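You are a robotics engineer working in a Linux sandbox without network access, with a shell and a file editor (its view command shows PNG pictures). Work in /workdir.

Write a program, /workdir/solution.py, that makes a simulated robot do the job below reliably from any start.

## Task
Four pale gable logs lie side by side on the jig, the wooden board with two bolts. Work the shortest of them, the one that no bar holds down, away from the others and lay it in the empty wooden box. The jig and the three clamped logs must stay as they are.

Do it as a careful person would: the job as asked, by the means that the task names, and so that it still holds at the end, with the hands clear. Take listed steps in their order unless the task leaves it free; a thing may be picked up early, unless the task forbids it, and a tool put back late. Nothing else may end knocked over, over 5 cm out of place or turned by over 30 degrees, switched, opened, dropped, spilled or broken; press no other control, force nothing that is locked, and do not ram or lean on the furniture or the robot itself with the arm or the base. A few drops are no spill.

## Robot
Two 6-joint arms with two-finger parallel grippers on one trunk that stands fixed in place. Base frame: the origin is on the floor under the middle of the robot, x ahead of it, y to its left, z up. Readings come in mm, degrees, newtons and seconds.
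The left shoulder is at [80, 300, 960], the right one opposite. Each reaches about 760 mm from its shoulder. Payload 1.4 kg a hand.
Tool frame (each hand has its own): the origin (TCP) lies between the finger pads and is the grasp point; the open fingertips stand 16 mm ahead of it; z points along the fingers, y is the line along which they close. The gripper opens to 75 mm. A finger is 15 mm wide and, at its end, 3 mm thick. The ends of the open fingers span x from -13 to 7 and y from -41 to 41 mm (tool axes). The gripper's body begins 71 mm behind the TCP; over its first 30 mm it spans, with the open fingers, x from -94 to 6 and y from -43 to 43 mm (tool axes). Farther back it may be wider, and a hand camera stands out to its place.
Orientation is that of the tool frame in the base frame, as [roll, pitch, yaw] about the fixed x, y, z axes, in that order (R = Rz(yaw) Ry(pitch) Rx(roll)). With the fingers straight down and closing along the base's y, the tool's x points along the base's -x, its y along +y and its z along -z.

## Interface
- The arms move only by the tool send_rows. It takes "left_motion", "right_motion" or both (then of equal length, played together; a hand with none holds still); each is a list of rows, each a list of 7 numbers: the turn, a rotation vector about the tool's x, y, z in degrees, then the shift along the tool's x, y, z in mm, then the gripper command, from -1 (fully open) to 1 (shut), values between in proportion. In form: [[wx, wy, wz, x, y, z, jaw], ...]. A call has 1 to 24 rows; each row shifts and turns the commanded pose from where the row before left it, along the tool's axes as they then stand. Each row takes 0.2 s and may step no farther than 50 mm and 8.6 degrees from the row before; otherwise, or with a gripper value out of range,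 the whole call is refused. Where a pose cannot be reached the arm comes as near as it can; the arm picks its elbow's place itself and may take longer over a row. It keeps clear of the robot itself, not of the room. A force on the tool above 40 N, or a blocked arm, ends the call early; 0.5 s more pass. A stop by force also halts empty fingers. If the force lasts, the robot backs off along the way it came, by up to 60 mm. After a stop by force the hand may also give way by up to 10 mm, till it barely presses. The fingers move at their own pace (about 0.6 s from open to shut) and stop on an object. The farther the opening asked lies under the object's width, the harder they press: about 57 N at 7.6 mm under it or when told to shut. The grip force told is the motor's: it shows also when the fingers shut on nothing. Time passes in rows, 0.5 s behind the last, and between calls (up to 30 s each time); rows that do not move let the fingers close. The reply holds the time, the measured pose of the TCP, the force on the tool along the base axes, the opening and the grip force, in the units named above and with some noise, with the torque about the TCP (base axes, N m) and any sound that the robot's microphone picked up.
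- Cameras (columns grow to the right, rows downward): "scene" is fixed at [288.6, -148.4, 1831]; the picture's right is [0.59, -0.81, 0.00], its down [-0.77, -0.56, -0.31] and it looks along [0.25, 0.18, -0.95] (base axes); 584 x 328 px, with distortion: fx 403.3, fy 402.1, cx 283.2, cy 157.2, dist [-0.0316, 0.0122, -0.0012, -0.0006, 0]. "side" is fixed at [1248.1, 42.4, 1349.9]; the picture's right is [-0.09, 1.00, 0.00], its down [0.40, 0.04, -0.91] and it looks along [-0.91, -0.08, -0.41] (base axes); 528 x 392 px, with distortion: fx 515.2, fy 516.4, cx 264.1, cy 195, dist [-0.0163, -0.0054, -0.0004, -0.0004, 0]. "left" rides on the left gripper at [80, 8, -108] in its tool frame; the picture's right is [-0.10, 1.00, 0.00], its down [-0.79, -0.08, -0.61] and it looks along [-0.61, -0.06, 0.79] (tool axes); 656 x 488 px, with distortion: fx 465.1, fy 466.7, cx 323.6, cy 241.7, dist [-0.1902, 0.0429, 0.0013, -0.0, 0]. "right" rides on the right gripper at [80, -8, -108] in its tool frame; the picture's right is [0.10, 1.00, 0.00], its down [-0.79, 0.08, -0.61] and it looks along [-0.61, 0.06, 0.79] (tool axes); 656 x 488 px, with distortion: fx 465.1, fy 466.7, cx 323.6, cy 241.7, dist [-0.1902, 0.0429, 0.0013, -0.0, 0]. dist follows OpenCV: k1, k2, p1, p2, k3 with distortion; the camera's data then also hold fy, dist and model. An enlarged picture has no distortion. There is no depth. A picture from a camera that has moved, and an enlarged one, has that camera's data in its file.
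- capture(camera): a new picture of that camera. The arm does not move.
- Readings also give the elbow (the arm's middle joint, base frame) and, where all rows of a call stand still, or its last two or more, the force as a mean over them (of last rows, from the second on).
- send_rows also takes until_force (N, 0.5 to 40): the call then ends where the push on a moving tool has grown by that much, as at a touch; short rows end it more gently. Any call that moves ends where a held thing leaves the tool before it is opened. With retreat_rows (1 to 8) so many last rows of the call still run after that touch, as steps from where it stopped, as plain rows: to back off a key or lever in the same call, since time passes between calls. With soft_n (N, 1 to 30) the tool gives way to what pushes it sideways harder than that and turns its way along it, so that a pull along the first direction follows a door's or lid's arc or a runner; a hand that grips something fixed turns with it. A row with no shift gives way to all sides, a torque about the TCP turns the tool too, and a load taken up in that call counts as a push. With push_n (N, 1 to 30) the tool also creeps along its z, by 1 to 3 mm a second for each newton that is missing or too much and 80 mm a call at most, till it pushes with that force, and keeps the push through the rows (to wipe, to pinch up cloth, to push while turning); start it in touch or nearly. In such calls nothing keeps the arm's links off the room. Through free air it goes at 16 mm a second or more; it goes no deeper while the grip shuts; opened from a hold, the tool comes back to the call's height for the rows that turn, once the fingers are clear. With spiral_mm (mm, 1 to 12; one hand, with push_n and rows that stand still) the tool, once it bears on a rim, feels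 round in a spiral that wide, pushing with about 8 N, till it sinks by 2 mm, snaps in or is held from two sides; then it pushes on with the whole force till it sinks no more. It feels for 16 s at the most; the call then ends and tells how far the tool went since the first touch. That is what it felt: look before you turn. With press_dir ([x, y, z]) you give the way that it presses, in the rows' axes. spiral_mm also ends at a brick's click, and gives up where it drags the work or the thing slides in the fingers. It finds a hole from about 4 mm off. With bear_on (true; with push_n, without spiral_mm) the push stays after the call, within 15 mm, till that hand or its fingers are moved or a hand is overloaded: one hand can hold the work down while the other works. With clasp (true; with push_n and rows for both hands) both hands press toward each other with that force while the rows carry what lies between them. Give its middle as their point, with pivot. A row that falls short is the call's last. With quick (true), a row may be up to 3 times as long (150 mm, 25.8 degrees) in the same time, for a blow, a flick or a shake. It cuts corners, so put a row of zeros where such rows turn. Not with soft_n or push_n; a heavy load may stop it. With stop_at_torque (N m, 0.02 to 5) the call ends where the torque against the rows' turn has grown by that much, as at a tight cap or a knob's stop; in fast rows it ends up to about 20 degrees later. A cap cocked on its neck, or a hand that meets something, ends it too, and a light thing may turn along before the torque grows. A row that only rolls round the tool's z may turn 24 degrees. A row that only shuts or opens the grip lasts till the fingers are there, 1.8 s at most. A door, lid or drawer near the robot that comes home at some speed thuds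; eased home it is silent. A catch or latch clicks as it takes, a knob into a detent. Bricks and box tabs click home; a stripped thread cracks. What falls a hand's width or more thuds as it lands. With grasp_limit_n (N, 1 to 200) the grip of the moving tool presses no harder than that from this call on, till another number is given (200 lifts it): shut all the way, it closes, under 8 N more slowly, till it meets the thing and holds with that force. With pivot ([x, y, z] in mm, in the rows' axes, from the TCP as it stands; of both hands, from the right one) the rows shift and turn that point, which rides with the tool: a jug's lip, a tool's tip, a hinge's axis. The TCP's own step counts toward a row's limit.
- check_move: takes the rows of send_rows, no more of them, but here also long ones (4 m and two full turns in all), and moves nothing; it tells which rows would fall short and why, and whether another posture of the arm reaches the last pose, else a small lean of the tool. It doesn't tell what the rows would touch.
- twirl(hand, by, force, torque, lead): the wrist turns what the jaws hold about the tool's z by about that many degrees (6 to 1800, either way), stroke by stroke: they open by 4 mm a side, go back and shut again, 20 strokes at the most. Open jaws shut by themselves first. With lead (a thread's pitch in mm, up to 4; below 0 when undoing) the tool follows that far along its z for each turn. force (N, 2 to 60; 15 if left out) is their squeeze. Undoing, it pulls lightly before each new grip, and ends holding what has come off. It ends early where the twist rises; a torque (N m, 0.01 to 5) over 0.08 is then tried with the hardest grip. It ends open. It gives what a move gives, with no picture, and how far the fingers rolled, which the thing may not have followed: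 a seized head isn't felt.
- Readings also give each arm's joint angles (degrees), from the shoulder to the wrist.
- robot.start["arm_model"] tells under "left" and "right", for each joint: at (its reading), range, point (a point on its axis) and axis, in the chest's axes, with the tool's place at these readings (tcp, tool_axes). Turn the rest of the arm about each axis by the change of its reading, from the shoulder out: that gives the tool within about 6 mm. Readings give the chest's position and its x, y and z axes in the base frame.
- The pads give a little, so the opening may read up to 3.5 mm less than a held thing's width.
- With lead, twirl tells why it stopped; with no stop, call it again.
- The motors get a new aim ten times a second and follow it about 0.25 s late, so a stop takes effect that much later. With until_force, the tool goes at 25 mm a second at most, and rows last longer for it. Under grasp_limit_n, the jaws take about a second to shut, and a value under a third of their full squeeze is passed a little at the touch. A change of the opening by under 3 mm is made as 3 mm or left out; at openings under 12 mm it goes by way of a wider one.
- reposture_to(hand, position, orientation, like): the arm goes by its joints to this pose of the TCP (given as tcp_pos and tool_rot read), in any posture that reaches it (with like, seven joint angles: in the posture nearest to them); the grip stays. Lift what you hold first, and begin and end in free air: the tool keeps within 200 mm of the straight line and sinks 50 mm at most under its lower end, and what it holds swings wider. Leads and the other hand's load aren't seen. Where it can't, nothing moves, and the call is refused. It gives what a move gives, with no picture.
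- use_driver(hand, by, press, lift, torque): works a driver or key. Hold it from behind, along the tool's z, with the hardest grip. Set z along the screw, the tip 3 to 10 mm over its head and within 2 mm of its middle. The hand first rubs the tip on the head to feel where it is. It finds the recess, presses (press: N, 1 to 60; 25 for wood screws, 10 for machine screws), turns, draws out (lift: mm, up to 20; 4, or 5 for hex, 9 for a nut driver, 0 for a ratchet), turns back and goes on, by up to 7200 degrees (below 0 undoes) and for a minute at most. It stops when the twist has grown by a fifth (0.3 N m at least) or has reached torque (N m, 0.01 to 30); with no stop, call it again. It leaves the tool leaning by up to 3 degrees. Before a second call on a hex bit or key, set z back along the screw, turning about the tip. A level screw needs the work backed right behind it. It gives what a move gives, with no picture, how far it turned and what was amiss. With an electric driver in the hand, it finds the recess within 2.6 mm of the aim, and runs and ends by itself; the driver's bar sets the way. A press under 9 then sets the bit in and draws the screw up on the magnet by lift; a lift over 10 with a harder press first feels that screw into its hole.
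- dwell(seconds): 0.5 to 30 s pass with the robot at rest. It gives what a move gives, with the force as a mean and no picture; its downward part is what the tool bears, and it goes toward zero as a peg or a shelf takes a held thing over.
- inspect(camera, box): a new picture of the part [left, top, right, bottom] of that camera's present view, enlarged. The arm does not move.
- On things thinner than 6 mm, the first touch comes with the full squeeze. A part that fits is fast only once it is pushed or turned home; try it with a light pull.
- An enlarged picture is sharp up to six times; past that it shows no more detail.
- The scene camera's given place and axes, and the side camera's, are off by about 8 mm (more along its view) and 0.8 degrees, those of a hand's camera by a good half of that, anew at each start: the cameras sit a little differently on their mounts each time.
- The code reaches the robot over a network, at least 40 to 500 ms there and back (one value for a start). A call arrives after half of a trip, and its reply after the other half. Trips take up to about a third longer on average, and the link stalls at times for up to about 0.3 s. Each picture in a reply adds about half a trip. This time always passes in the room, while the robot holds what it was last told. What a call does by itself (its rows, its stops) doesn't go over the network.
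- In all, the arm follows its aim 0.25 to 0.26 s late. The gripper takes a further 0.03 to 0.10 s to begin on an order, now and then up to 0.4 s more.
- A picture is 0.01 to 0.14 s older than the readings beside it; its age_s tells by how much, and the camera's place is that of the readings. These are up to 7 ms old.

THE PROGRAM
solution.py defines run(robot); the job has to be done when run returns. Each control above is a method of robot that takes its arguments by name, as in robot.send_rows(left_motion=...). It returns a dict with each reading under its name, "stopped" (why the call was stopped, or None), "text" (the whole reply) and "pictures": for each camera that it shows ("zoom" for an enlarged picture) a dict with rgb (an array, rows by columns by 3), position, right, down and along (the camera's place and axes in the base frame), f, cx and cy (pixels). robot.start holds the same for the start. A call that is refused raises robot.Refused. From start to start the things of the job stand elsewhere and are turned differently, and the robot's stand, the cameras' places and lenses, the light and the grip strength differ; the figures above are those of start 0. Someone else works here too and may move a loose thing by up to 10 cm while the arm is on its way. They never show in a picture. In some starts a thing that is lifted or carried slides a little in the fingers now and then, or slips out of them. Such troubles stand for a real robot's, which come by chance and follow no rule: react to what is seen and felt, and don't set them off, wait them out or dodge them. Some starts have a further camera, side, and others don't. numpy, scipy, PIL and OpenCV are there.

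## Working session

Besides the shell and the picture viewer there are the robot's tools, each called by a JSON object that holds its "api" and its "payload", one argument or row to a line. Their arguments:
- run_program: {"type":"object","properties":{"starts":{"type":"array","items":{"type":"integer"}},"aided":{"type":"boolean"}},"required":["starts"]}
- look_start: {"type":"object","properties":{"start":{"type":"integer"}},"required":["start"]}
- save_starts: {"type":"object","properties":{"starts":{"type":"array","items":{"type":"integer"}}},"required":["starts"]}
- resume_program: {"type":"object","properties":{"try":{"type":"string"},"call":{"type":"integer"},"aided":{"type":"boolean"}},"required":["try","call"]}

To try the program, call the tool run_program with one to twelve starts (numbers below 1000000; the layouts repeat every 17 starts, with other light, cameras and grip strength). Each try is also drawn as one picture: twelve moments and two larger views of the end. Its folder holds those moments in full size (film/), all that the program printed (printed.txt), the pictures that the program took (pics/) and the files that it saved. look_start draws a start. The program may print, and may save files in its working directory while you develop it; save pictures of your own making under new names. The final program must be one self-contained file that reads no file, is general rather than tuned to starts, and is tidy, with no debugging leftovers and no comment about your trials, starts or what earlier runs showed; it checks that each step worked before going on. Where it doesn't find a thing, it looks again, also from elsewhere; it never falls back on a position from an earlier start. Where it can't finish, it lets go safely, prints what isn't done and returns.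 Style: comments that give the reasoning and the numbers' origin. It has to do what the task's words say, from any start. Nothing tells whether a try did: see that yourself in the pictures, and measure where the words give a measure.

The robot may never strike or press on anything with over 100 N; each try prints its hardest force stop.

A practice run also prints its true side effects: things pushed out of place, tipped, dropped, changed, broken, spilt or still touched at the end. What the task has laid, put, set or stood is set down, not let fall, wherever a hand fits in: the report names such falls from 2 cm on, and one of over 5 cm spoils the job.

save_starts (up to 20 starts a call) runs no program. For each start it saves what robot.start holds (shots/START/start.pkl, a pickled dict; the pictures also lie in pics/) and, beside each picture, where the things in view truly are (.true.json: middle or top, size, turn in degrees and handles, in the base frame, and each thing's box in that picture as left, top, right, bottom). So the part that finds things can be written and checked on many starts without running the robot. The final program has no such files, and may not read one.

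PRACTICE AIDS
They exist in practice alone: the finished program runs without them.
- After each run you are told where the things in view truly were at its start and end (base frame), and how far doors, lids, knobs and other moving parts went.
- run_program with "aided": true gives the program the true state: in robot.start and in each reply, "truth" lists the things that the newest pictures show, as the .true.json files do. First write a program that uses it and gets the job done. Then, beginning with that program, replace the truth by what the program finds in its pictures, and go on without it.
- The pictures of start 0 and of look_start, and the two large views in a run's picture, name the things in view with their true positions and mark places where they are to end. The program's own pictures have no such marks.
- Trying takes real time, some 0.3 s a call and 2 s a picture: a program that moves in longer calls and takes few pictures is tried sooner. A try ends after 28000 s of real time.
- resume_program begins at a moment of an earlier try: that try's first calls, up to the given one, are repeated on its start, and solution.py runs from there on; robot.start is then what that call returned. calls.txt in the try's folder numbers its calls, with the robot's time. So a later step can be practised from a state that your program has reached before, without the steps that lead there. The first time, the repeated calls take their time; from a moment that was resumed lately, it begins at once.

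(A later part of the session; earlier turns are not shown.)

{"api": "run_program", "payload": {
  "starts": [49,50,51,52,53,54,55,56,58,59,60,61],
  "aided": true
}}

```text
start 49: the program ran to its end; ended at 240 s after 111 calls; force stops 0; side effects: none; picture: runs/029_start49/film.png
truly, at the start (base frame, mm): shortest gable log middle [586.0, 121.0, 887.0], turned -60.0 degrees; kit box top [585.0, -218.0, 875.0], turned -95.0 degrees; kit box middle [585.0, -218.0, 900.0], turned -95.0 degrees; short gable log middle [602.0, 131.0, 888.0], turned -60.0 degrees; long gable log middle [619.0, 141.0, 890.0], turned -60.0 degrees; longest gable log middle [636.0, 151.0, 891.0], turned -60.0 degrees; small parts jig middle [667.0, 180.0, 905.0], turned -90.0 degrees; long hold-down bar middle [659.0, 147.0, 906.0], turned -33.0 degrees; left wing nut middle [661.0, 145.0, 921.0], turned -90.0 degrees; heel block middle [717.0, 111.0, 897.0], turned -120.0 degrees; heel block middle [665.0, 21.0, 893.0], turned -60.0 degrees; eraser middle [785.0, 340.0, 876.0], turned -102.0 degrees; pine offcut middle [791.0, -240.0, 877.0], turned -133.0 degrees; pine offcut middle [800.0, -195.0, 877.0], turned -9.0 degrees; pine offcut middle [794.0, -150.0, 877.0], turned -125.0 degrees
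truly, at the end (base frame, mm): shortest gable log middle [592.0, -255.0, 882.0], turned 65.0 degrees; kit box top [585.0, -218.0, 875.0], turned -95.0 degrees; kit box middle [585.0, -218.0, 900.0], turned -95.0 degrees; short gable log middle [602.0, 131.0, 888.0], turned -60.0 degrees; long gable log middle [619.0, 141.0, 890.0], turned -60.0 degrees; longest gable log middle [636.0, 151.0, 891.0], turned -60.0 degrees; long hold-down bar middle [659.0, 147.0, 906.0], turned -33.0 degrees; left wing nut middle [661.0, 145.0, 921.0], turned -90.0 degrees; small parts jig middle [667.0, 180.0, 905.0], turned -90.0 degrees
The shortest log lies in the box.

start 50: the program ran to its end; ended at 217 s after 106 calls; force stops 0; side effects: none; picture: runs/029_start50/film.png
truly, at the start (base frame, mm): shortest gable log middle [536.0, 171.0, 887.0], turned -60.0 degrees; kit box top [541.0, -108.0, 875.0], turned -119.0 degrees; short gable log middle [552.0, 181.0, 888.0], turned -60.0 degrees; long gable log middle [569.0, 191.0, 890.0], turned -60.0 degrees; longest gable log middle [586.0, 201.0, 891.0], turned -60.0 degrees; small parts jig middle [617.0, 230.0, 905.0], turned -90.0 degrees; long hold-down bar middle [609.0, 197.0, 906.0], turned -33.0 degrees; kit box middle [541.0, -108.0, 900.0], turned -119.0 degrees; left wing nut middle [611.0, 195.0, 921.0], turned -90.0 degrees; heel block middle [667.0, 161.0, 897.0], turned -120.0 degrees; heel block middle [615.0, 71.0, 893.0], turned -60.0 degrees; eraser middle [735.0, 390.0, 876.0], turned -102.0 degrees; sanding block middle [750.0, -370.0, 885.0], turned -82.0 degrees; pine offcut middle [741.0, -190.0, 877.0], turned -133.0 degrees; pine offcut middle [750.0, -145.0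, 877.0], turned -9.0 degrees; pine offcut middle [744.0, -100.0, 877.0], turned -125.0 degrees
truly, at the end (base frame, mm): shortest gable log middle [544.0, -130.0, 882.0], turned 51.0 degrees; kit box top [541.0, -108.0, 875.0], turned -120.0 degrees; short gable log middle [553.0, 181.0, 888.0], turned -60.0 degrees; long gable log middle [569.0, 191.0, 890.0], turned -60.0 degrees; longest gable log middle [586.0, 201.0, 891.0], turned -60.0 degrees; kit box middle [541.0, -108.0, 900.0], turned -120.0 degrees; long hold-down bar middle [609.0, 197.0, 906.0], turned -33.0 degrees; left wing nut middle [611.0, 195.0, 921.0], turned -90.0 degrees; small parts jig middle [617.0, 230.0, 905.0], turned -90.0 degrees; heel block middle [667.0, 161.0, 897.0], turned -120.0 degrees; eraser middle [735.0, 390.0, 876.0], turned -102.0 degrees; heel block middle [615.0, 71.0, 893.0], turned -60.0 degrees; sanding block middle [750.0, -370.0, 885.0], turned -82.0 degrees
truly, parts that move: left cupboard door turns from 0 (shut) to 110 (open) degrees: 0 at the start, 0 to 0 on the way, 0 at the end
The shortest log lies in the box.

start 51: the program ran to its end; ended at 195 s after 114 calls; force stops 0; side effects: none; picture: runs/029_start51/film.png
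truly, at the start (base frame, mm): shortest gable log middle [586.0, 171.0, 887.0], turned -60.0 degrees; kit box top [563.0, -148.0, 875.0], turned 116.0 degrees; kit box middle [563.0, -148.0, 900.0], turned 116.0 degrees; short gable log middle [602.0, 181.0, 888.0], turned -60.0 degrees; long gable log middle [619.0, 191.0, 890.0], turned -60.0 degrees; longest gable log middle [636.0, 201.0, 891.0], turned -60.0 degrees; long hold-down bar middle [659.0, 197.0, 906.0], turned -33.0 degrees; small parts jig middle [667.0, 230.0, 905.0], turned -90.0 degrees; left wing nut middle [661.0, 195.0, 921.0], turned -90.0 degrees; heel block middle [717.0, 161.0, 897.0], turned -120.0 degrees; heel block middle [665.0, 71.0, 893.0], turned -60.0 degrees; eraser middle [785.0, 390.0, 876.0], turned -102.0 degrees; sanding block middle [800.0, -370.0, 885.0], turned -82.0 degrees; pine offcut middle [791.0, -190.0, 877.0], turned -133.0 degrees; pine offcut middle [800.0, -145.0, 877.0], turned -9.0 degrees; pine offcut middle [794.0, -100.0, 877.0], turned -125.0 degrees
truly, at the end (base frame, mm): shortest gable log middle [559.0, -116.0, 882.0], turned -45.0 degrees; kit box top [563.0, -148.0, 875.0], turned 116.0 degrees; kit box middle [563.0, -148.0, 900.0], turned 116.0 degrees; short gable log middle [602.0, 181.0, 888.0], turned -60.0 degrees; long gable log middle [619.0, 191.0, 890.0], turned -60.0 degrees; longest gable log middle [636.0, 201.0, 891.0], turned -60.0 degrees; long hold-down bar middle [659.0, 197.0, 906.0], turned -33.0 degrees; left wing nut middle [661.0, 195.0, 921.0], turned -90.0 degrees; small parts jig middle [667.0, 230.0, 905.0], turned -90.0 degrees
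The shortest log lies in the box.

start 52: the program ran to its end; ended at 209 s after 110 calls; force stops 0; side effects: none; picture: runs/029_start52/film.png
truly, at the start (base frame, mm): shortest gable log middle [536.0, 221.0, 887.0], turned -60.0 degrees; kit box top [501.0, -151.0, 875.0], turned 84.0 degrees; short gable log middle [552.0, 231.0, 888.0], turned -60.0 degrees; long gable log middle [569.0, 241.0, 890.0], turned -60.0 degrees; longest gable log middle [586.0, 251.0, 891.0], turned -60.0 degrees; long hold-down bar middle [609.0, 247.0, 906.0], turned -33.0 degrees; left wing nut middle [611.0, 245.0, 921.0], turned -90.0 degrees; small parts jig middle [617.0, 280.0, 905.0], turned -90.0 degrees; kit box middle [501.0, -151.0, 900.0], turned 84.0 degrees; heel block middle [615.0, 121.0, 893.0], turned -60.0 degrees; heel block middle [667.0, 211.0, 897.0], turned -120.0 degrees; eraser middle [735.0, 440.0, 876.0], turned -102.0 degrees; sanding block middle [750.0, -320.0, 885.0], turned -82.0 degrees
truly, at the end (base frame, mm): shortest gable log middle [499.0, -173.0, 882.0], turned 84.0 degrees; kit box top [501.0, -151.0, 875.0], turned 84.0 degrees; kit box middle [501.0, -151.0, 900.0], turned 84.0 degrees; short gable log middle [553.0, 231.0, 888.0], turned -60.0 degrees; long gable log middle [569.0, 241.0, 890.0], turned -60.0 degrees; longest gable log middle [586.0, 251.0, 891.0], turned -60.0 degrees; left wing nut middle [611.0, 245.0, 921.0], turned -90.0 degrees; long hold-down bar middle [609.0, 247.0, 906.0], turned -33.0 degrees; small parts jig middle [617.0, 280.0, 905.0], turned -90.0 degrees; heel block middle [615.0, 121.0, 893.0], turned -60.0 degrees; heel block middle [667.0, 211.0, 897.0],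 turned -120.0 degrees
The shortest log lies in the box.

start 53: the program ran to its end; ended at 246 s after 122 calls; force stops 0; side effects: none; picture: runs/029_start53/film.png
truly, at the start (base frame, mm): shortest gable log middle [536.0, 121.0, 887.0], turned -60.0 degrees; kit box top [567.0, -278.0, 875.0], turned 10.0 degrees; short gable log middle [552.0, 131.0, 888.0], turned -60.0 degrees; long gable log middle [569.0, 141.0, 890.0], turned -60.0 degrees; longest gable log middle [586.0, 151.0, 891.0], turned -60.0 degrees; small parts jig middle [617.0, 180.0, 905.0], turned -90.0 degrees; kit box middle [567.0, -278.0, 900.0], turned 10.0 degrees; long hold-down bar middle [609.0, 147.0, 906.0], turned -33.0 degrees; left wing nut middle [611.0, 145.0, 921.0], turned -90.0 degrees; heel block middle [667.0, 111.0, 897.0], turned -120.0 degrees; eraser middle [735.0, 340.0, 876.0], turned -102.0 degrees; heel block middle [615.0, 21.0, 893.0], turned -60.0 degrees; pine offcut middle [741.0, -240.0, 877.0], turned -133.0 degrees
truly, at the end (base frame, mm): shortest gable log middle [551.0, -282.0, 882.0], turned 9.0 degrees; kit box top [567.0, -278.0, 875.0], turned 10.0 degrees; kit box middle [567.0, -278.0, 900.0], turned 10.0 degrees; short gable log middle [552.0, 131.0, 888.0], turned -60.0 degrees; long gable log middle [569.0, 141.0, 890.0], turned -60.0 degrees; longest gable log middle [586.0, 151.0, 891.0], turned -60.0 degrees; left wing nut middle [611.0, 145.0, 921.0], turned -90.0 degrees; long hold-down bar middle [609.0, 147.0, 906.0], turned -33.0 degrees; small parts jig middle [617.0, 180.0, 905.0], turned -90.0 degrees
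Setback: the log is not where it was seen
The shortest log lies in the box.

start 54: the program ran to its end; ended at 209 s after 108 calls; force stops 0; side effects: none; picture: runs/029_start54/film.png
truly, at the start (base frame, mm): shortest gable log middle [536.0, 121.0, 887.0], turned -60.0 degrees; kit box top [563.0, -208.0, 875.0], turned -120.0 degrees; short gable log middle [552.0, 131.0, 888.0], turned -60.0 degrees; long gable log middle [569.0, 141.0, 890.0], turned -60.0 degrees; longest gable log middle [586.0, 151.0, 891.0], turned -60.0 degrees; small parts jig middle [617.0, 180.0, 905.0], turned -90.0 degrees; long hold-down bar middle [609.0, 147.0, 906.0], turned -33.0 degrees; left wing nut middle [611.0, 145.0, 921.0], turned -90.0 degrees; kit box middle [563.0, -208.0, 900.0], turned -120.0 degrees; heel block middle [667.0, 111.0, 897.0], turned -120.0 degrees; eraser middle [735.0, 340.0, 876.0], turned -102.0 degrees; heel block middle [615.0, 21.0, 893.0], turned -60.0 degrees; pine offcut middle [741.0, -240.0, 877.0], turned -133.0 degrees
truly, at the end (base frame, mm): shortest gable log middle [557.0, -215.0, 882.0], turned 59.0 degrees; kit box top [563.0, -208.0, 875.0], turned -120.0 degrees; kit box middle [563.0, -208.0, 900.0], turned -120.0 degrees; short gable log middle [552.0, 131.0, 888.0], turned -60.0 degrees; long gable log middle [569.0, 141.0, 890.0], turned -60.0 degrees; longest gable log middle [586.0, 151.0, 891.0], turned -60.0 degrees; small parts jig middle [617.0, 180.0, 905.0], turned -90.0 degrees; long hold-down bar middle [609.0, 147.0, 906.0], turned -33.0 degrees; left wing nut middle [611.0, 145.0, 921.0], turned -90.0 degrees; eraser middle [735.0, 340.0, 876.0], turned -102.0 degrees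; sanding block middle [750.0, -420.0, 885.0], turned -82.0 degrees; heel block middle [667.0, 111.0, 897.0], turned -120.0 degrees
The shortest log lies in the box.

start 55: the program ran to its end; ended at 214 s after 108 calls; force stops 0; side effects: none; picture: runs/029_start55/film.png
truly, at the start (base frame, mm): shortest gable log middle [586.0, 221.0, 887.0], turned -60.0 degrees; kit box top [614.0, -109.0, 875.0], turned -125.0 degrees; short gable log middle [602.0, 231.0, 888.0], turned -60.0 degrees; long gable log middle [619.0, 241.0, 890.0], turned -60.0 degrees; longest gable log middle [636.0, 251.0, 891.0], turned -60.0 degrees; long hold-down bar middle [659.0, 247.0, 906.0], turned -33.0 degrees; left wing nut middle [661.0, 245.0, 921.0], turned -90.0 degrees; small parts jig middle [667.0, 280.0, 905.0], turned -90.0 degrees; kit box middle [614.0, -109.0, 900.0], turned -125.0 degrees; heel block middle [665.0, 121.0, 893.0], turned -60.0 degrees; heel block middle [717.0, 211.0, 897.0], turned -120.0 degrees; sanding block middle [800.0, -320.0, 885.0], turned -82.0 degrees; eraser middle [785.0, 440.0, 876.0], turned -102.0 degrees; pine offcut middle [791.0, -140.0, 877.0], turned -133.0 degrees; pine offcut middle [800.0, -95.0, 877.0], turned -9.0 degrees
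truly, at the end (base frame, mm): shortest gable log middle [604.0, -124.0, 882.0], turned 55.0 degrees; kit box top [614.0, -109.0, 875.0], turned -125.0 degrees; short gable log middle [603.0, 231.0, 888.0], turned -60.0 degrees; long gable log middle [619.0, 241.0, 890.0], turned -60.0 degrees; longest gable log middle [636.0, 251.0, 891.0], turned -60.0 degrees; long hold-down bar middle [659.0, 247.0, 906.0], turned -33.0 degrees; left wing nut middle [661.0, 245.0, 921.0], turned -90.0 degrees; small parts jig middle [667.0, 280.0, 905.0], turned -90.0 degrees; kit box middle [614.0, -109.0, 900.0], turned -125.0 degrees; heel block middle [665.0, 121.0, 893.0], turned -60.0 degrees; heel block middle [717.0, 211.0, 897.0], turned -120.0 degrees
The shortest log lies in the box.

start 56: the program ran to its end; ended at 204 s after 103 calls; force stops 0; side effects: none; picture: runs/029_start56/film.png
truly, at the start (base frame, mm): shortest gable log middle [536.0, 171.0, 887.0], turned -60.0 degrees; kit box top [552.0, -136.0, 875.0], turned -66.0 degrees; short gable log middle [552.0, 181.0, 888.0], turned -60.0 degrees; long gable log middle [569.0, 191.0, 890.0], turned -60.0 degrees; longest gable log middle [586.0, 201.0, 891.0], turned -60.0 degrees; kit box middle [552.0, -136.0, 900.0], turned -66.0 degrees; small parts jig middle [617.0, 230.0, 905.0], turned -90.0 degrees; long hold-down bar middle [609.0, 197.0, 906.0], turned -33.0 degrees; left wing nut middle [611.0, 195.0, 921.0], turned -90.0 degrees; heel block middle [667.0, 161.0, 897.0], turned -120.0 degrees; heel block middle [615.0, 71.0, 893.0], turned -60.0 degrees; eraser middle [735.0, 390.0, 876.0], turned -102.0 degrees; sanding block middle [750.0, -370.0, 885.0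], turned -82.0 degrees; pine offcut middle [741.0, -190.0, 877.0], turned -133.0 degrees; pine offcut middle [750.0, -145.0, 877.0], turned -9.0 degrees; pine offcut middle [744.0, -100.0, 877.0], turned -125.0 degrees
truly, at the end (base frame, mm): shortest gable log middle [552.0, -114.0, 882.0], turned -47.0 degrees; kit box top [552.0, -136.0, 875.0], turned -66.0 degrees; short gable log middle [552.0, 181.0, 888.0], turned -60.0 degrees; long gable log middle [569.0, 191.0, 890.0], turned -60.0 degrees; longest gable log middle [586.0, 201.0, 891.0], turned -60.0 degrees; kit box middle [552.0, -136.0, 900.0], turned -66.0 degrees; left wing nut middle [611.0, 195.0, 921.0], turned -90.0 degrees; long hold-down bar middle [609.0, 197.0, 906.0], turned -33.0 degrees; small parts jig middle [617.0, 230.0, 905.0], turned -90.0 degrees; heel block middle [667.0, 161.0, 897.0], turned -120.0 degrees; heel block middle [614.0, 71.0, 893.0], turned -60.0 degrees
truly, parts that move: left cupboard door turns from 0 (shut) to 110 (open) degrees: 0 at the start, 0 to 0 on the way, 0 at the end
The shortest log lies in the box.

start 58: the program ran to its end; ended at 339 s after 156 calls; force stops 0; side effects: none; picture: runs/029_start58/film.png
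truly, at the start (base frame, mm): shortest gable log middle [586.0, 221.0, 887.0], turned -60.0 degrees; kit box top [628.0, -59.0, 875.0], turned -1.0 degrees; short gable log middle [602.0, 231.0, 888.0], turned -60.0 degrees; long gable log middle [619.0, 241.0, 890.0], turned -60.0 degrees; longest gable log middle [636.0, 251.0, 891.0], turned -60.0 degrees; long hold-down bar middle [659.0, 247.0, 906.0], turned -33.0 degrees; left wing nut middle [661.0, 245.0, 921.0], turned -90.0 degrees; small parts jig middle [667.0, 280.0, 905.0], turned -90.0 degrees; heel block middle [665.0, 121.0, 893.0], turned -60.0 degrees; heel block middle [717.0, 211.0, 897.0], turned -120.0 degrees; kit box middle [628.0, -59.0, 900.0], turned -1.0 degrees; sanding block middle [800.0, -320.0, 885.0], turned -82.0 degrees; eraser middle [785.0, 440.0, 876.0], turned -102.0 degrees; pine offcut middle [791.0, -140.0, 877.0], turned -133.0 degrees; pine offcut middle [800.0, -95.0, 877.0], turned -9.0 degrees
truly, at the end (base frame, mm): shortest gable log middle [608.0, -50.0, 882.0], turned 9.0 degrees; kit box top [628.0, -60.0, 875.0], turned -1.0 degrees; short gable log middle [602.0, 231.0, 888.0], turned -60.0 degrees; long gable log middle [619.0, 241.0, 890.0], turned -60.0 degrees; longest gable log middle [636.0, 251.0, 891.0], turned -60.0 degrees; left wing nut middle [661.0, 245.0, 921.0], turned -90.0 degrees; long hold-down bar middle [659.0, 248.0, 906.0], turned -33.0 degrees; small parts jig middle [667.0, 280.0, 905.0], turned -90.0 degrees; heel block middle [664.0, 121.0, 893.0], turned -60.0 degrees; heel block middle [717.0, 211.0, 897.0], turned -120.0 degrees
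Setback: the log is not where it was seen
The shortest log lies in the box.

start 59: the program ran to its end; ended at 212 s after 111 calls; force stops 0; side effects: none; picture: runs/029_start59/film.png
truly, at the start (base frame, mm): shortest gable log middle [586.0, 171.0, 887.0], turned -60.0 degrees; kit box top [602.0, -129.0, 875.0], turned -41.0 degrees; short gable log middle [602.0, 181.0, 888.0], turned -60.0 degrees; long gable log middle [619.0, 191.0, 890.0], turned -60.0 degrees; longest gable log middle [636.0, 201.0, 891.0], turned -60.0 degrees; kit box middle [602.0, -129.0, 900.0], turned -41.0 degrees; long hold-down bar middle [659.0, 197.0, 906.0], turned -33.0 degrees; small parts jig middle [667.0, 230.0, 905.0], turned -90.0 degrees; left wing nut middle [661.0, 195.0, 921.0], turned -90.0 degrees; heel block middle [717.0, 161.0, 897.0], turned -120.0 degrees; heel block middle [665.0, 71.0, 893.0], turned -60.0 degrees; eraser middle [785.0, 390.0, 876.0], turned -102.0 degrees; sanding block middle [800.0, -370.0, 885.0], turned -82.0 degrees; pine offcut middle [791.0, -190.0, 877.0], turned -133.0 degrees; pine offcut middle [800.0, -145.0, 877.0], turned -9.0 degrees; pine offcut middle [794.0, -100.0, 877.0], turned -125.0 degrees
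truly, at the end (base frame, mm): shortest gable log middle [593.0, -111.0, 882.0], turned -32.0 degrees; kit box top [602.0, -129.0, 875.0], turned -41.0 degrees; short gable log middle [603.0, 181.0, 888.0], turned -60.0 degrees; long gable log middle [619.0, 191.0, 890.0], turned -60.0 degrees; longest gable log middle [636.0, 201.0, 891.0], turned -60.0 degrees; kit box middle [602.0, -129.0, 900.0], turned -41.0 degrees; long hold-down bar middle [659.0, 197.0, 906.0], turned -33.0 degrees; left wing nut middle [661.0, 195.0, 921.0], turned -90.0 degrees; small parts jig middle [667.0, 230.0, 905.0], turned -90.0 degrees
The shortest log lies in the box.

start 60: the program ran to its end; ended at 211 s after 106 calls; force stops 0; side effects: none; picture: runs/029_start60/film.png
truly, at the start (base frame, mm): shortest gable log middle [536.0, 121.0, 887.0], turned -60.0 degrees; kit box top [522.0, -278.0, 875.0], turned -100.0 degrees; kit box middle [522.0, -278.0, 900.0], turned -100.0 degrees; short gable log middle [552.0, 131.0, 888.0], turned -60.0 degrees; long gable log middle [569.0, 141.0, 890.0], turned -60.0 degrees; longest gable log middle [586.0, 151.0, 891.0], turned -60.0 degrees; small parts jig middle [617.0, 180.0, 905.0], turned -90.0 degrees; long hold-down bar middle [609.0, 147.0, 906.0], turned -33.0 degrees; left wing nut middle [611.0, 145.0, 921.0], turned -90.0 degrees; heel block middle [667.0, 111.0, 897.0], turned -120.0 degrees; eraser middle [735.0, 340.0, 876.0], turned -102.0 degrees; heel block middle [615.0, 21.0, 893.0], turned -60.0 degrees; pine offcut middle [741.0, -240.0, 877.0], turned -133.0 degrees
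truly, at the end (base frame, mm): shortest gable log middle [520.0, -290.0, 882.0], turned 81.0 degrees; kit box top [522.0, -278.0, 875.0], turned -100.0 degrees; kit box middle [522.0, -278.0, 900.0], turned -100.0 degrees; short gable log middle [553.0, 131.0, 888.0], turned -60.0 degrees; long gable log middle [569.0, 141.0, 890.0], turned -60.0 degrees; longest gable log middle [586.0, 151.0, 891.0], turned -60.0 degrees; small parts jig middle [617.0, 180.0, 905.0], turned -90.0 degrees; long hold-down bar middle [609.0, 147.0, 906.0], turned -33.0 degrees; left wing nut middle [611.0, 145.0, 921.0], turned -90.0 degrees; eraser middle [735.0, 340.0, 876.0], turned -102.0 degrees
The shortest log lies in the box.

start 61: the program ran to its end; ended at 214 s after 113 calls; force stops 0; side effects: none; picture: runs/029_start61/film.png
truly, at the start (base frame, mm): shortest gable log middle [586.0, 171.0, 887.0], turned -60.0 degrees; kit box top [641.0, -127.0, 875.0], turned 77.0 degrees; short gable log middle [602.0, 181.0, 888.0], turned -60.0 degrees; long gable log middle [619.0, 191.0, 890.0], turned -60.0 degrees; longest gable log middle [636.0, 201.0, 891.0], turned -60.0 degrees; long hold-down bar middle [659.0, 197.0, 906.0], turned -33.0 degrees; small parts jig middle [667.0, 230.0, 905.0], turned -90.0 degrees; left wing nut middle [661.0, 195.0, 921.0], turned -90.0 degrees; kit box middle [641.0, -127.0, 900.0], turned 77.0 degrees; heel block middle [717.0, 161.0, 897.0], turned -120.0 degrees; heel block middle [665.0, 71.0, 893.0], turned -60.0 degrees; eraser middle [785.0, 390.0, 876.0], turned -102.0 degrees; sanding block middle [800.0, -370.0, 885.0], turned -82.0 degrees; pine offcut middle [791.0, -190.0, 877.0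], turned -133.0 degrees; pine offcut middle [800.0, -145.0, 877.0], turned -9.0 degrees; pine offcut middle [794.0, -100.0, 877.0], turned -125.0 degrees
truly, at the end (base frame, mm): shortest gable log middle [645.0, -163.0, 882.0], turned -124.0 degrees; kit box top [641.0, -127.0, 875.0], turned 77.0 degrees; short gable log middle [602.0, 181.0, 888.0], turned -60.0 degrees; long gable log middle [619.0, 191.0, 890.0], turned -60.0 degrees; longest gable log middle [636.0, 201.0, 891.0], turned -60.0 degrees; long hold-down bar middle [659.0, 197.0, 906.0], turned -33.0 degrees; left wing nut middle [661.0, 195.0, 921.0], turned -90.0 degrees; small parts jig middle [667.0, 230.0, 905.0], turned -90.0 degrees; kit box middle [641.0, -127.0, 900.0], turned 77.0 degrees
The shortest log lies in the box.
```

```bash
cd /workdir && ls && cat dev/build.sh && wc -l src/*.py && awk 'length>120{print FILENAME": "FNR}' src/*.py
```

```text
dev
pics
runs
shots
solution.py
src
start0
#!/bin/bash
cd /workdir; cat src/[0-9]*.py > solution.py
[ "$1" = dev ] && cat dev/patch.py >> solution.py
python -c "import ast;ast.parse(open('solution.py').read())" && wc -l solution.py
   90 src/10_head.py
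  108 src/20_things.py
  232 src/30_vision.py
   51 src/35_hand.py
  169 src/40_arm.py
  176 src/50_bench.py
  197 src/60_eyes.py
  245 src/70_job.py
 1268 total
src/50_bench.py: 152
src/60_eyes.py: 81
src/70_job.py: 134
```

```bash
cd /workdir && cat src/10_head.py src/20_things.py
```

```text
"""Takes the shortest gable log from the jig and lays it in the wooden box.

The log lies flush against the clamped ones, so no finger fits beside it. Shut fingertips first
draw it out of the row along its length; then it is gripped across its sides and set down in
the box. Where one arm can't reach both, the log is laid on the bench for the other.

Jig, box and log are found by fitting their edges to the pictures. The arms' readings are
centimetres off, so on the way to each touch the hand's camera sights the things again. After
each step the program looks how things stand and plans from that, which also serves when the
log has been moved or has slipped.

Lengths are in mm and angles in degrees, in the base frame unless said otherwise.
"""
import itertools

import cv2
import numpy as np
from scipy.ndimage import map_coordinates
from scipy.spatial.transform import Rotation

UP = np.array([0.0, 0.0, 1.0])
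RNG = np.random.default_rng(0)


# --------------------------------------------------------------------------- poses
# A pose is a 4 x 4 matrix; most helpers also take stacks of them.

def turn(rotvec):
    v = np.asarray(rotvec, float)
    return Rotation.from_rotvec(v.reshape(-1, 3)).as_matrix().reshape(v.shape[:-1] + (3, 3))


def rotvec_of(R):
    return Rotation.from_matrix(R.reshape(-1, 3, 3)).as_rotvec().reshape(R.shape[:-1])


def pose(p=(0, 0, 0), R=np.eye(3)):
    p = np.asarray(p, float)
    T = np.zeros(np.broadcast_shapes(p.shape[:-1], R.shape[:-2]) + (4, 4))
    T[..., :3, :3], T[..., :3, 3], T[..., 3, 3] = R, p, 1
    return T


def about(axis, degrees):
    """Turn about axis 0, 1 or 2."""
    return turn(np.radians(degrees)[..., None] * np.eye(3)[axis])


def flat(p, yaw):
    return pose(p, about(2, yaw))


def inv(T):
    return np.linalg.inv(T)


def apply(T, points):
    """Points (n, 3) under a pose, or under each pose of a stack."""
    return np.asarray(points) @ np.swapaxes(T[..., :3, :3], -1, -2) + T[..., None, :3, 3]


def shifted(T, d):
    return pose(d) @ T


def yaw_of(T):
    return np.degrees(np.arctan2(T[..., 1, 0], T[..., 0, 0]))


def distance(A, B):
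    return np.linalg.norm(A[..., :3, 3] - B[..., :3, 3], axis=-1)


def between(A, B, step, degrees):
    """Poses on the straight way from A (left out) to B, at most a step and so many degrees apart."""
    w = rotvec_of(B[:3, :3] @ A[:3, :3].T)
    count = int(max(distance(A, B) / step, np.degrees(np.linalg.norm(w)) / degrees)) + 1
    part = np.arange(1, count + 1)[:, None] / count
    return pose(A[:3, 3] + part * (B - A)[:3, 3], turn(part * w) @ A[:3, :3])


def pointing(heading, lean):
    """Tool axes with the fingers down, leaning toward the heading and closing across it."""
    return about(2, heading) @ about(1, 180 - np.asarray(lean))


def grid(*axes):
    return np.stack([a.ravel() for a in np.meshgrid(*axes, indexing="ij")], -1)


# --------------------------------------------------------------------------- the things
CORNERS = grid([-1, 1], [-1, 1], [-1, 1])
EDGES = np.array([(a, b) for a, b in itertools.combinations(CORNERS, 2) if np.sum(a != b) == 1])


def along_edges(edges, step):
    """Points a step apart on the edges, and the direction of the edge at each."""
    at, along = [], []
    for a, b in edges:
        length = np.linalg.norm(b - a)
        steps = np.arange(1.0, length - 0.9, step)
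        at.append(a + steps[:, None] * (b - a) / length)
        along.append(np.tile((b - a) / length, (len(steps), 1)))
    return np.concatenate(at), np.concatenate(along)


class Shape:
    """A thing made of blocks (pose, size). Its edges are those of the blocks in outline.
    It differs from its surroundings in being brighter, and by its tint warmer or paler."""

    def __init__(self, blocks, outline=None, tint=1.5):
        self.tint = tint
        self.into = inv(np.array([T for T, _ in blocks]))
        self.half = np.array([size for _, size in blocks], float)[:, None] / 2
        self.size = blocks[0][1]
        upper = EDGES[(EDGES[..., 2] > 0).all(1)]
        self.edges = np.concatenate([apply(T, (EDGES if size[2] else upper) * size / 2)
                                     for T, size in outline or blocks])
        # The upper edges show from any camera above, so one set of them serves a whole search.
        self.upper = np.concatenate([apply(T, upper * size / 2) for T, size in outline or blocks])
        at, along = along_edges(self.upper, 1)
        shows = np.nonzero(~self.hides(np.eye(4), 1000 * UP, at))[0]
        chosen = shows[np.linspace(0, len(shows) - 1, 48).astype(int)]
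        self.top = at[chosen], along[chosen]
        # Points well inside the first block, and points just beside it, for comparing colours.
        T, size = (outline or blocks)[0]
        self.inside = apply(T, grid([-0.3, 0, 0.3], [-0.22, 0.22], [0.5]) * size)
        self.beside = apply(T, np.delete(grid([-1, 0, 1], [-1, 0, 1], [0]), 4, 0) * (size / 2 + 14))

    def gap(self, T, points, sideways=False):
        """Distance of the points from the thing standing at T; negative inside it.
        Sideways, a block whose top lies lower than the point does not count."""
        least = np.inf
        for into, half in zip(self.into @ inv(T), self.half):
            local = into[:3, :3] @ points.reshape(-1, 3).T + into[:3, 3:]
            d = np.abs(local) - half.T
            d = np.sqrt((np.maximum(d, 0) ** 2).sum(0)) + np.minimum(d.max(0), 0)
            least = np.minimum(least, np.where(sideways & (local[2] > half[0, 2]), np.inf, d))
        return least.reshape(points.shape[:-1])

    def cast(self, T, starts, ends, shrink=0.0):
        """At what part of its length each ray first meets the thing (slab test on each block)."""
        into = self.into @ inv(T)
        start = apply(into, starts)
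        ray = apply(into, ends) - start + 1e-9
        a, b = (shrink - self.half - start) / ray, (self.half - shrink - start) / ray
        enter, leave = np.minimum(a, b).max(-1), np.maximum(a, b).min(-1)
        return np.where((enter < leave) & (leave > 0), enter, np.inf).min(0)

    def hides(self, T, eye, points):
        """Which points lie behind the thing. Shrunk a little, a block leaves its own edges in sight."""
        return self.cast(T, [eye], points, 0.3) < 1


class Group:
    """Several things as one, in the axes of a pose T, with the members of a Shape that fit() needs."""

    def __init__(self, things, T):
        self.things = [(shape, inv(T) @ where) for shape, where in things]
        self.edges = np.concatenate([apply(where, shape.edges) for shape, where in self.things])

    def hides(self, T, eye, points):
        return np.any([shape.hides(T @ where, eye, points) for shape, where in self.things], axis=0)


def block(x, y, z, yaw, *size):
    return flat([x, y, z], yaw), np.array(size, float)


# The sizes below (mm) are those of the parts themselves, measured by fitting blocks to enlarged
# pictures of them. Where the parts stand is found anew each time.
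BENCH_Z = 870.0

# The loose log, along its x: on its broad side, and on its narrow side as a fall may leave it.
LOGS = [Shape([block(0, 0, 0, 0, 106.7, *section)], tint=-1.0) for section in ((18.8, 14), (14, 18.8))]

# The jig, from the middle of the board's top; x runs across the board, away from the loose log.
JIG_PARTS = [
    block(-65.7, -49.2, 7, -59.8, 177, 19.3, 14),   # the three clamped logs
    block(-48.8, -39.4, 7, -59.8, 248, 19.4, 14),
    block(-32.0, -29.4, 7, -59.8, 318, 19.5, 14),
    block(-7.7, -32.7, 20.2, -32.7, 171, 27, 12.2),  # hold-down bar
    block(49.5, -69.4, 7, -120.3, 70, 24, 14),       # heel blocks
    block(-3.6, -159.2, 7, -60, 36, 21, 14),
]
JIG_BOLTS = [block(-5, -35, 38, 0, 20, 26, 32), block(-16.7, -134, 27, 0, 6, 6, 54)]
# Of the board only the upper edges show clearly, so its outline has no thickness.
JIG = Shape([block(0.7, 0, -4.5, -0.3, 185, 356, 9)] + JIG_PARTS + JIG_BOLTS,
            [block(0.7, 0, 0, -0.3, 185, 356, 0)] + JIG_PARTS)
JIG_REST = pose([0, 0, 16.4], about(1, -4.5))  # a runner under its far half tilts the board
LOG_IN_ROW = flat([-82.2, -58.8, 7], -59.8)    # the shortest log, flush beside the clamped ones

# The box, from the middle of its underside: walls of 7, a floor of 5.
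BOX_INSIDE = np.array([225.5, 126.0])
BOX = Shape([block(0, 0, 2.5, 0, 240, 140, 5)]
            + [block(s * 116.4, 0, 30, 0, 7.2, 140, 60) for s in (-1, 1)]
            + [block(0, s * 66.5, 30, 0, 240, 7, 60) for s in (-1, 1)],
            [block(0, 0, 30, 0, 240, 140, 60), block(0, 0, 32.5, 0, *BOX_INSIDE, 55)])
```

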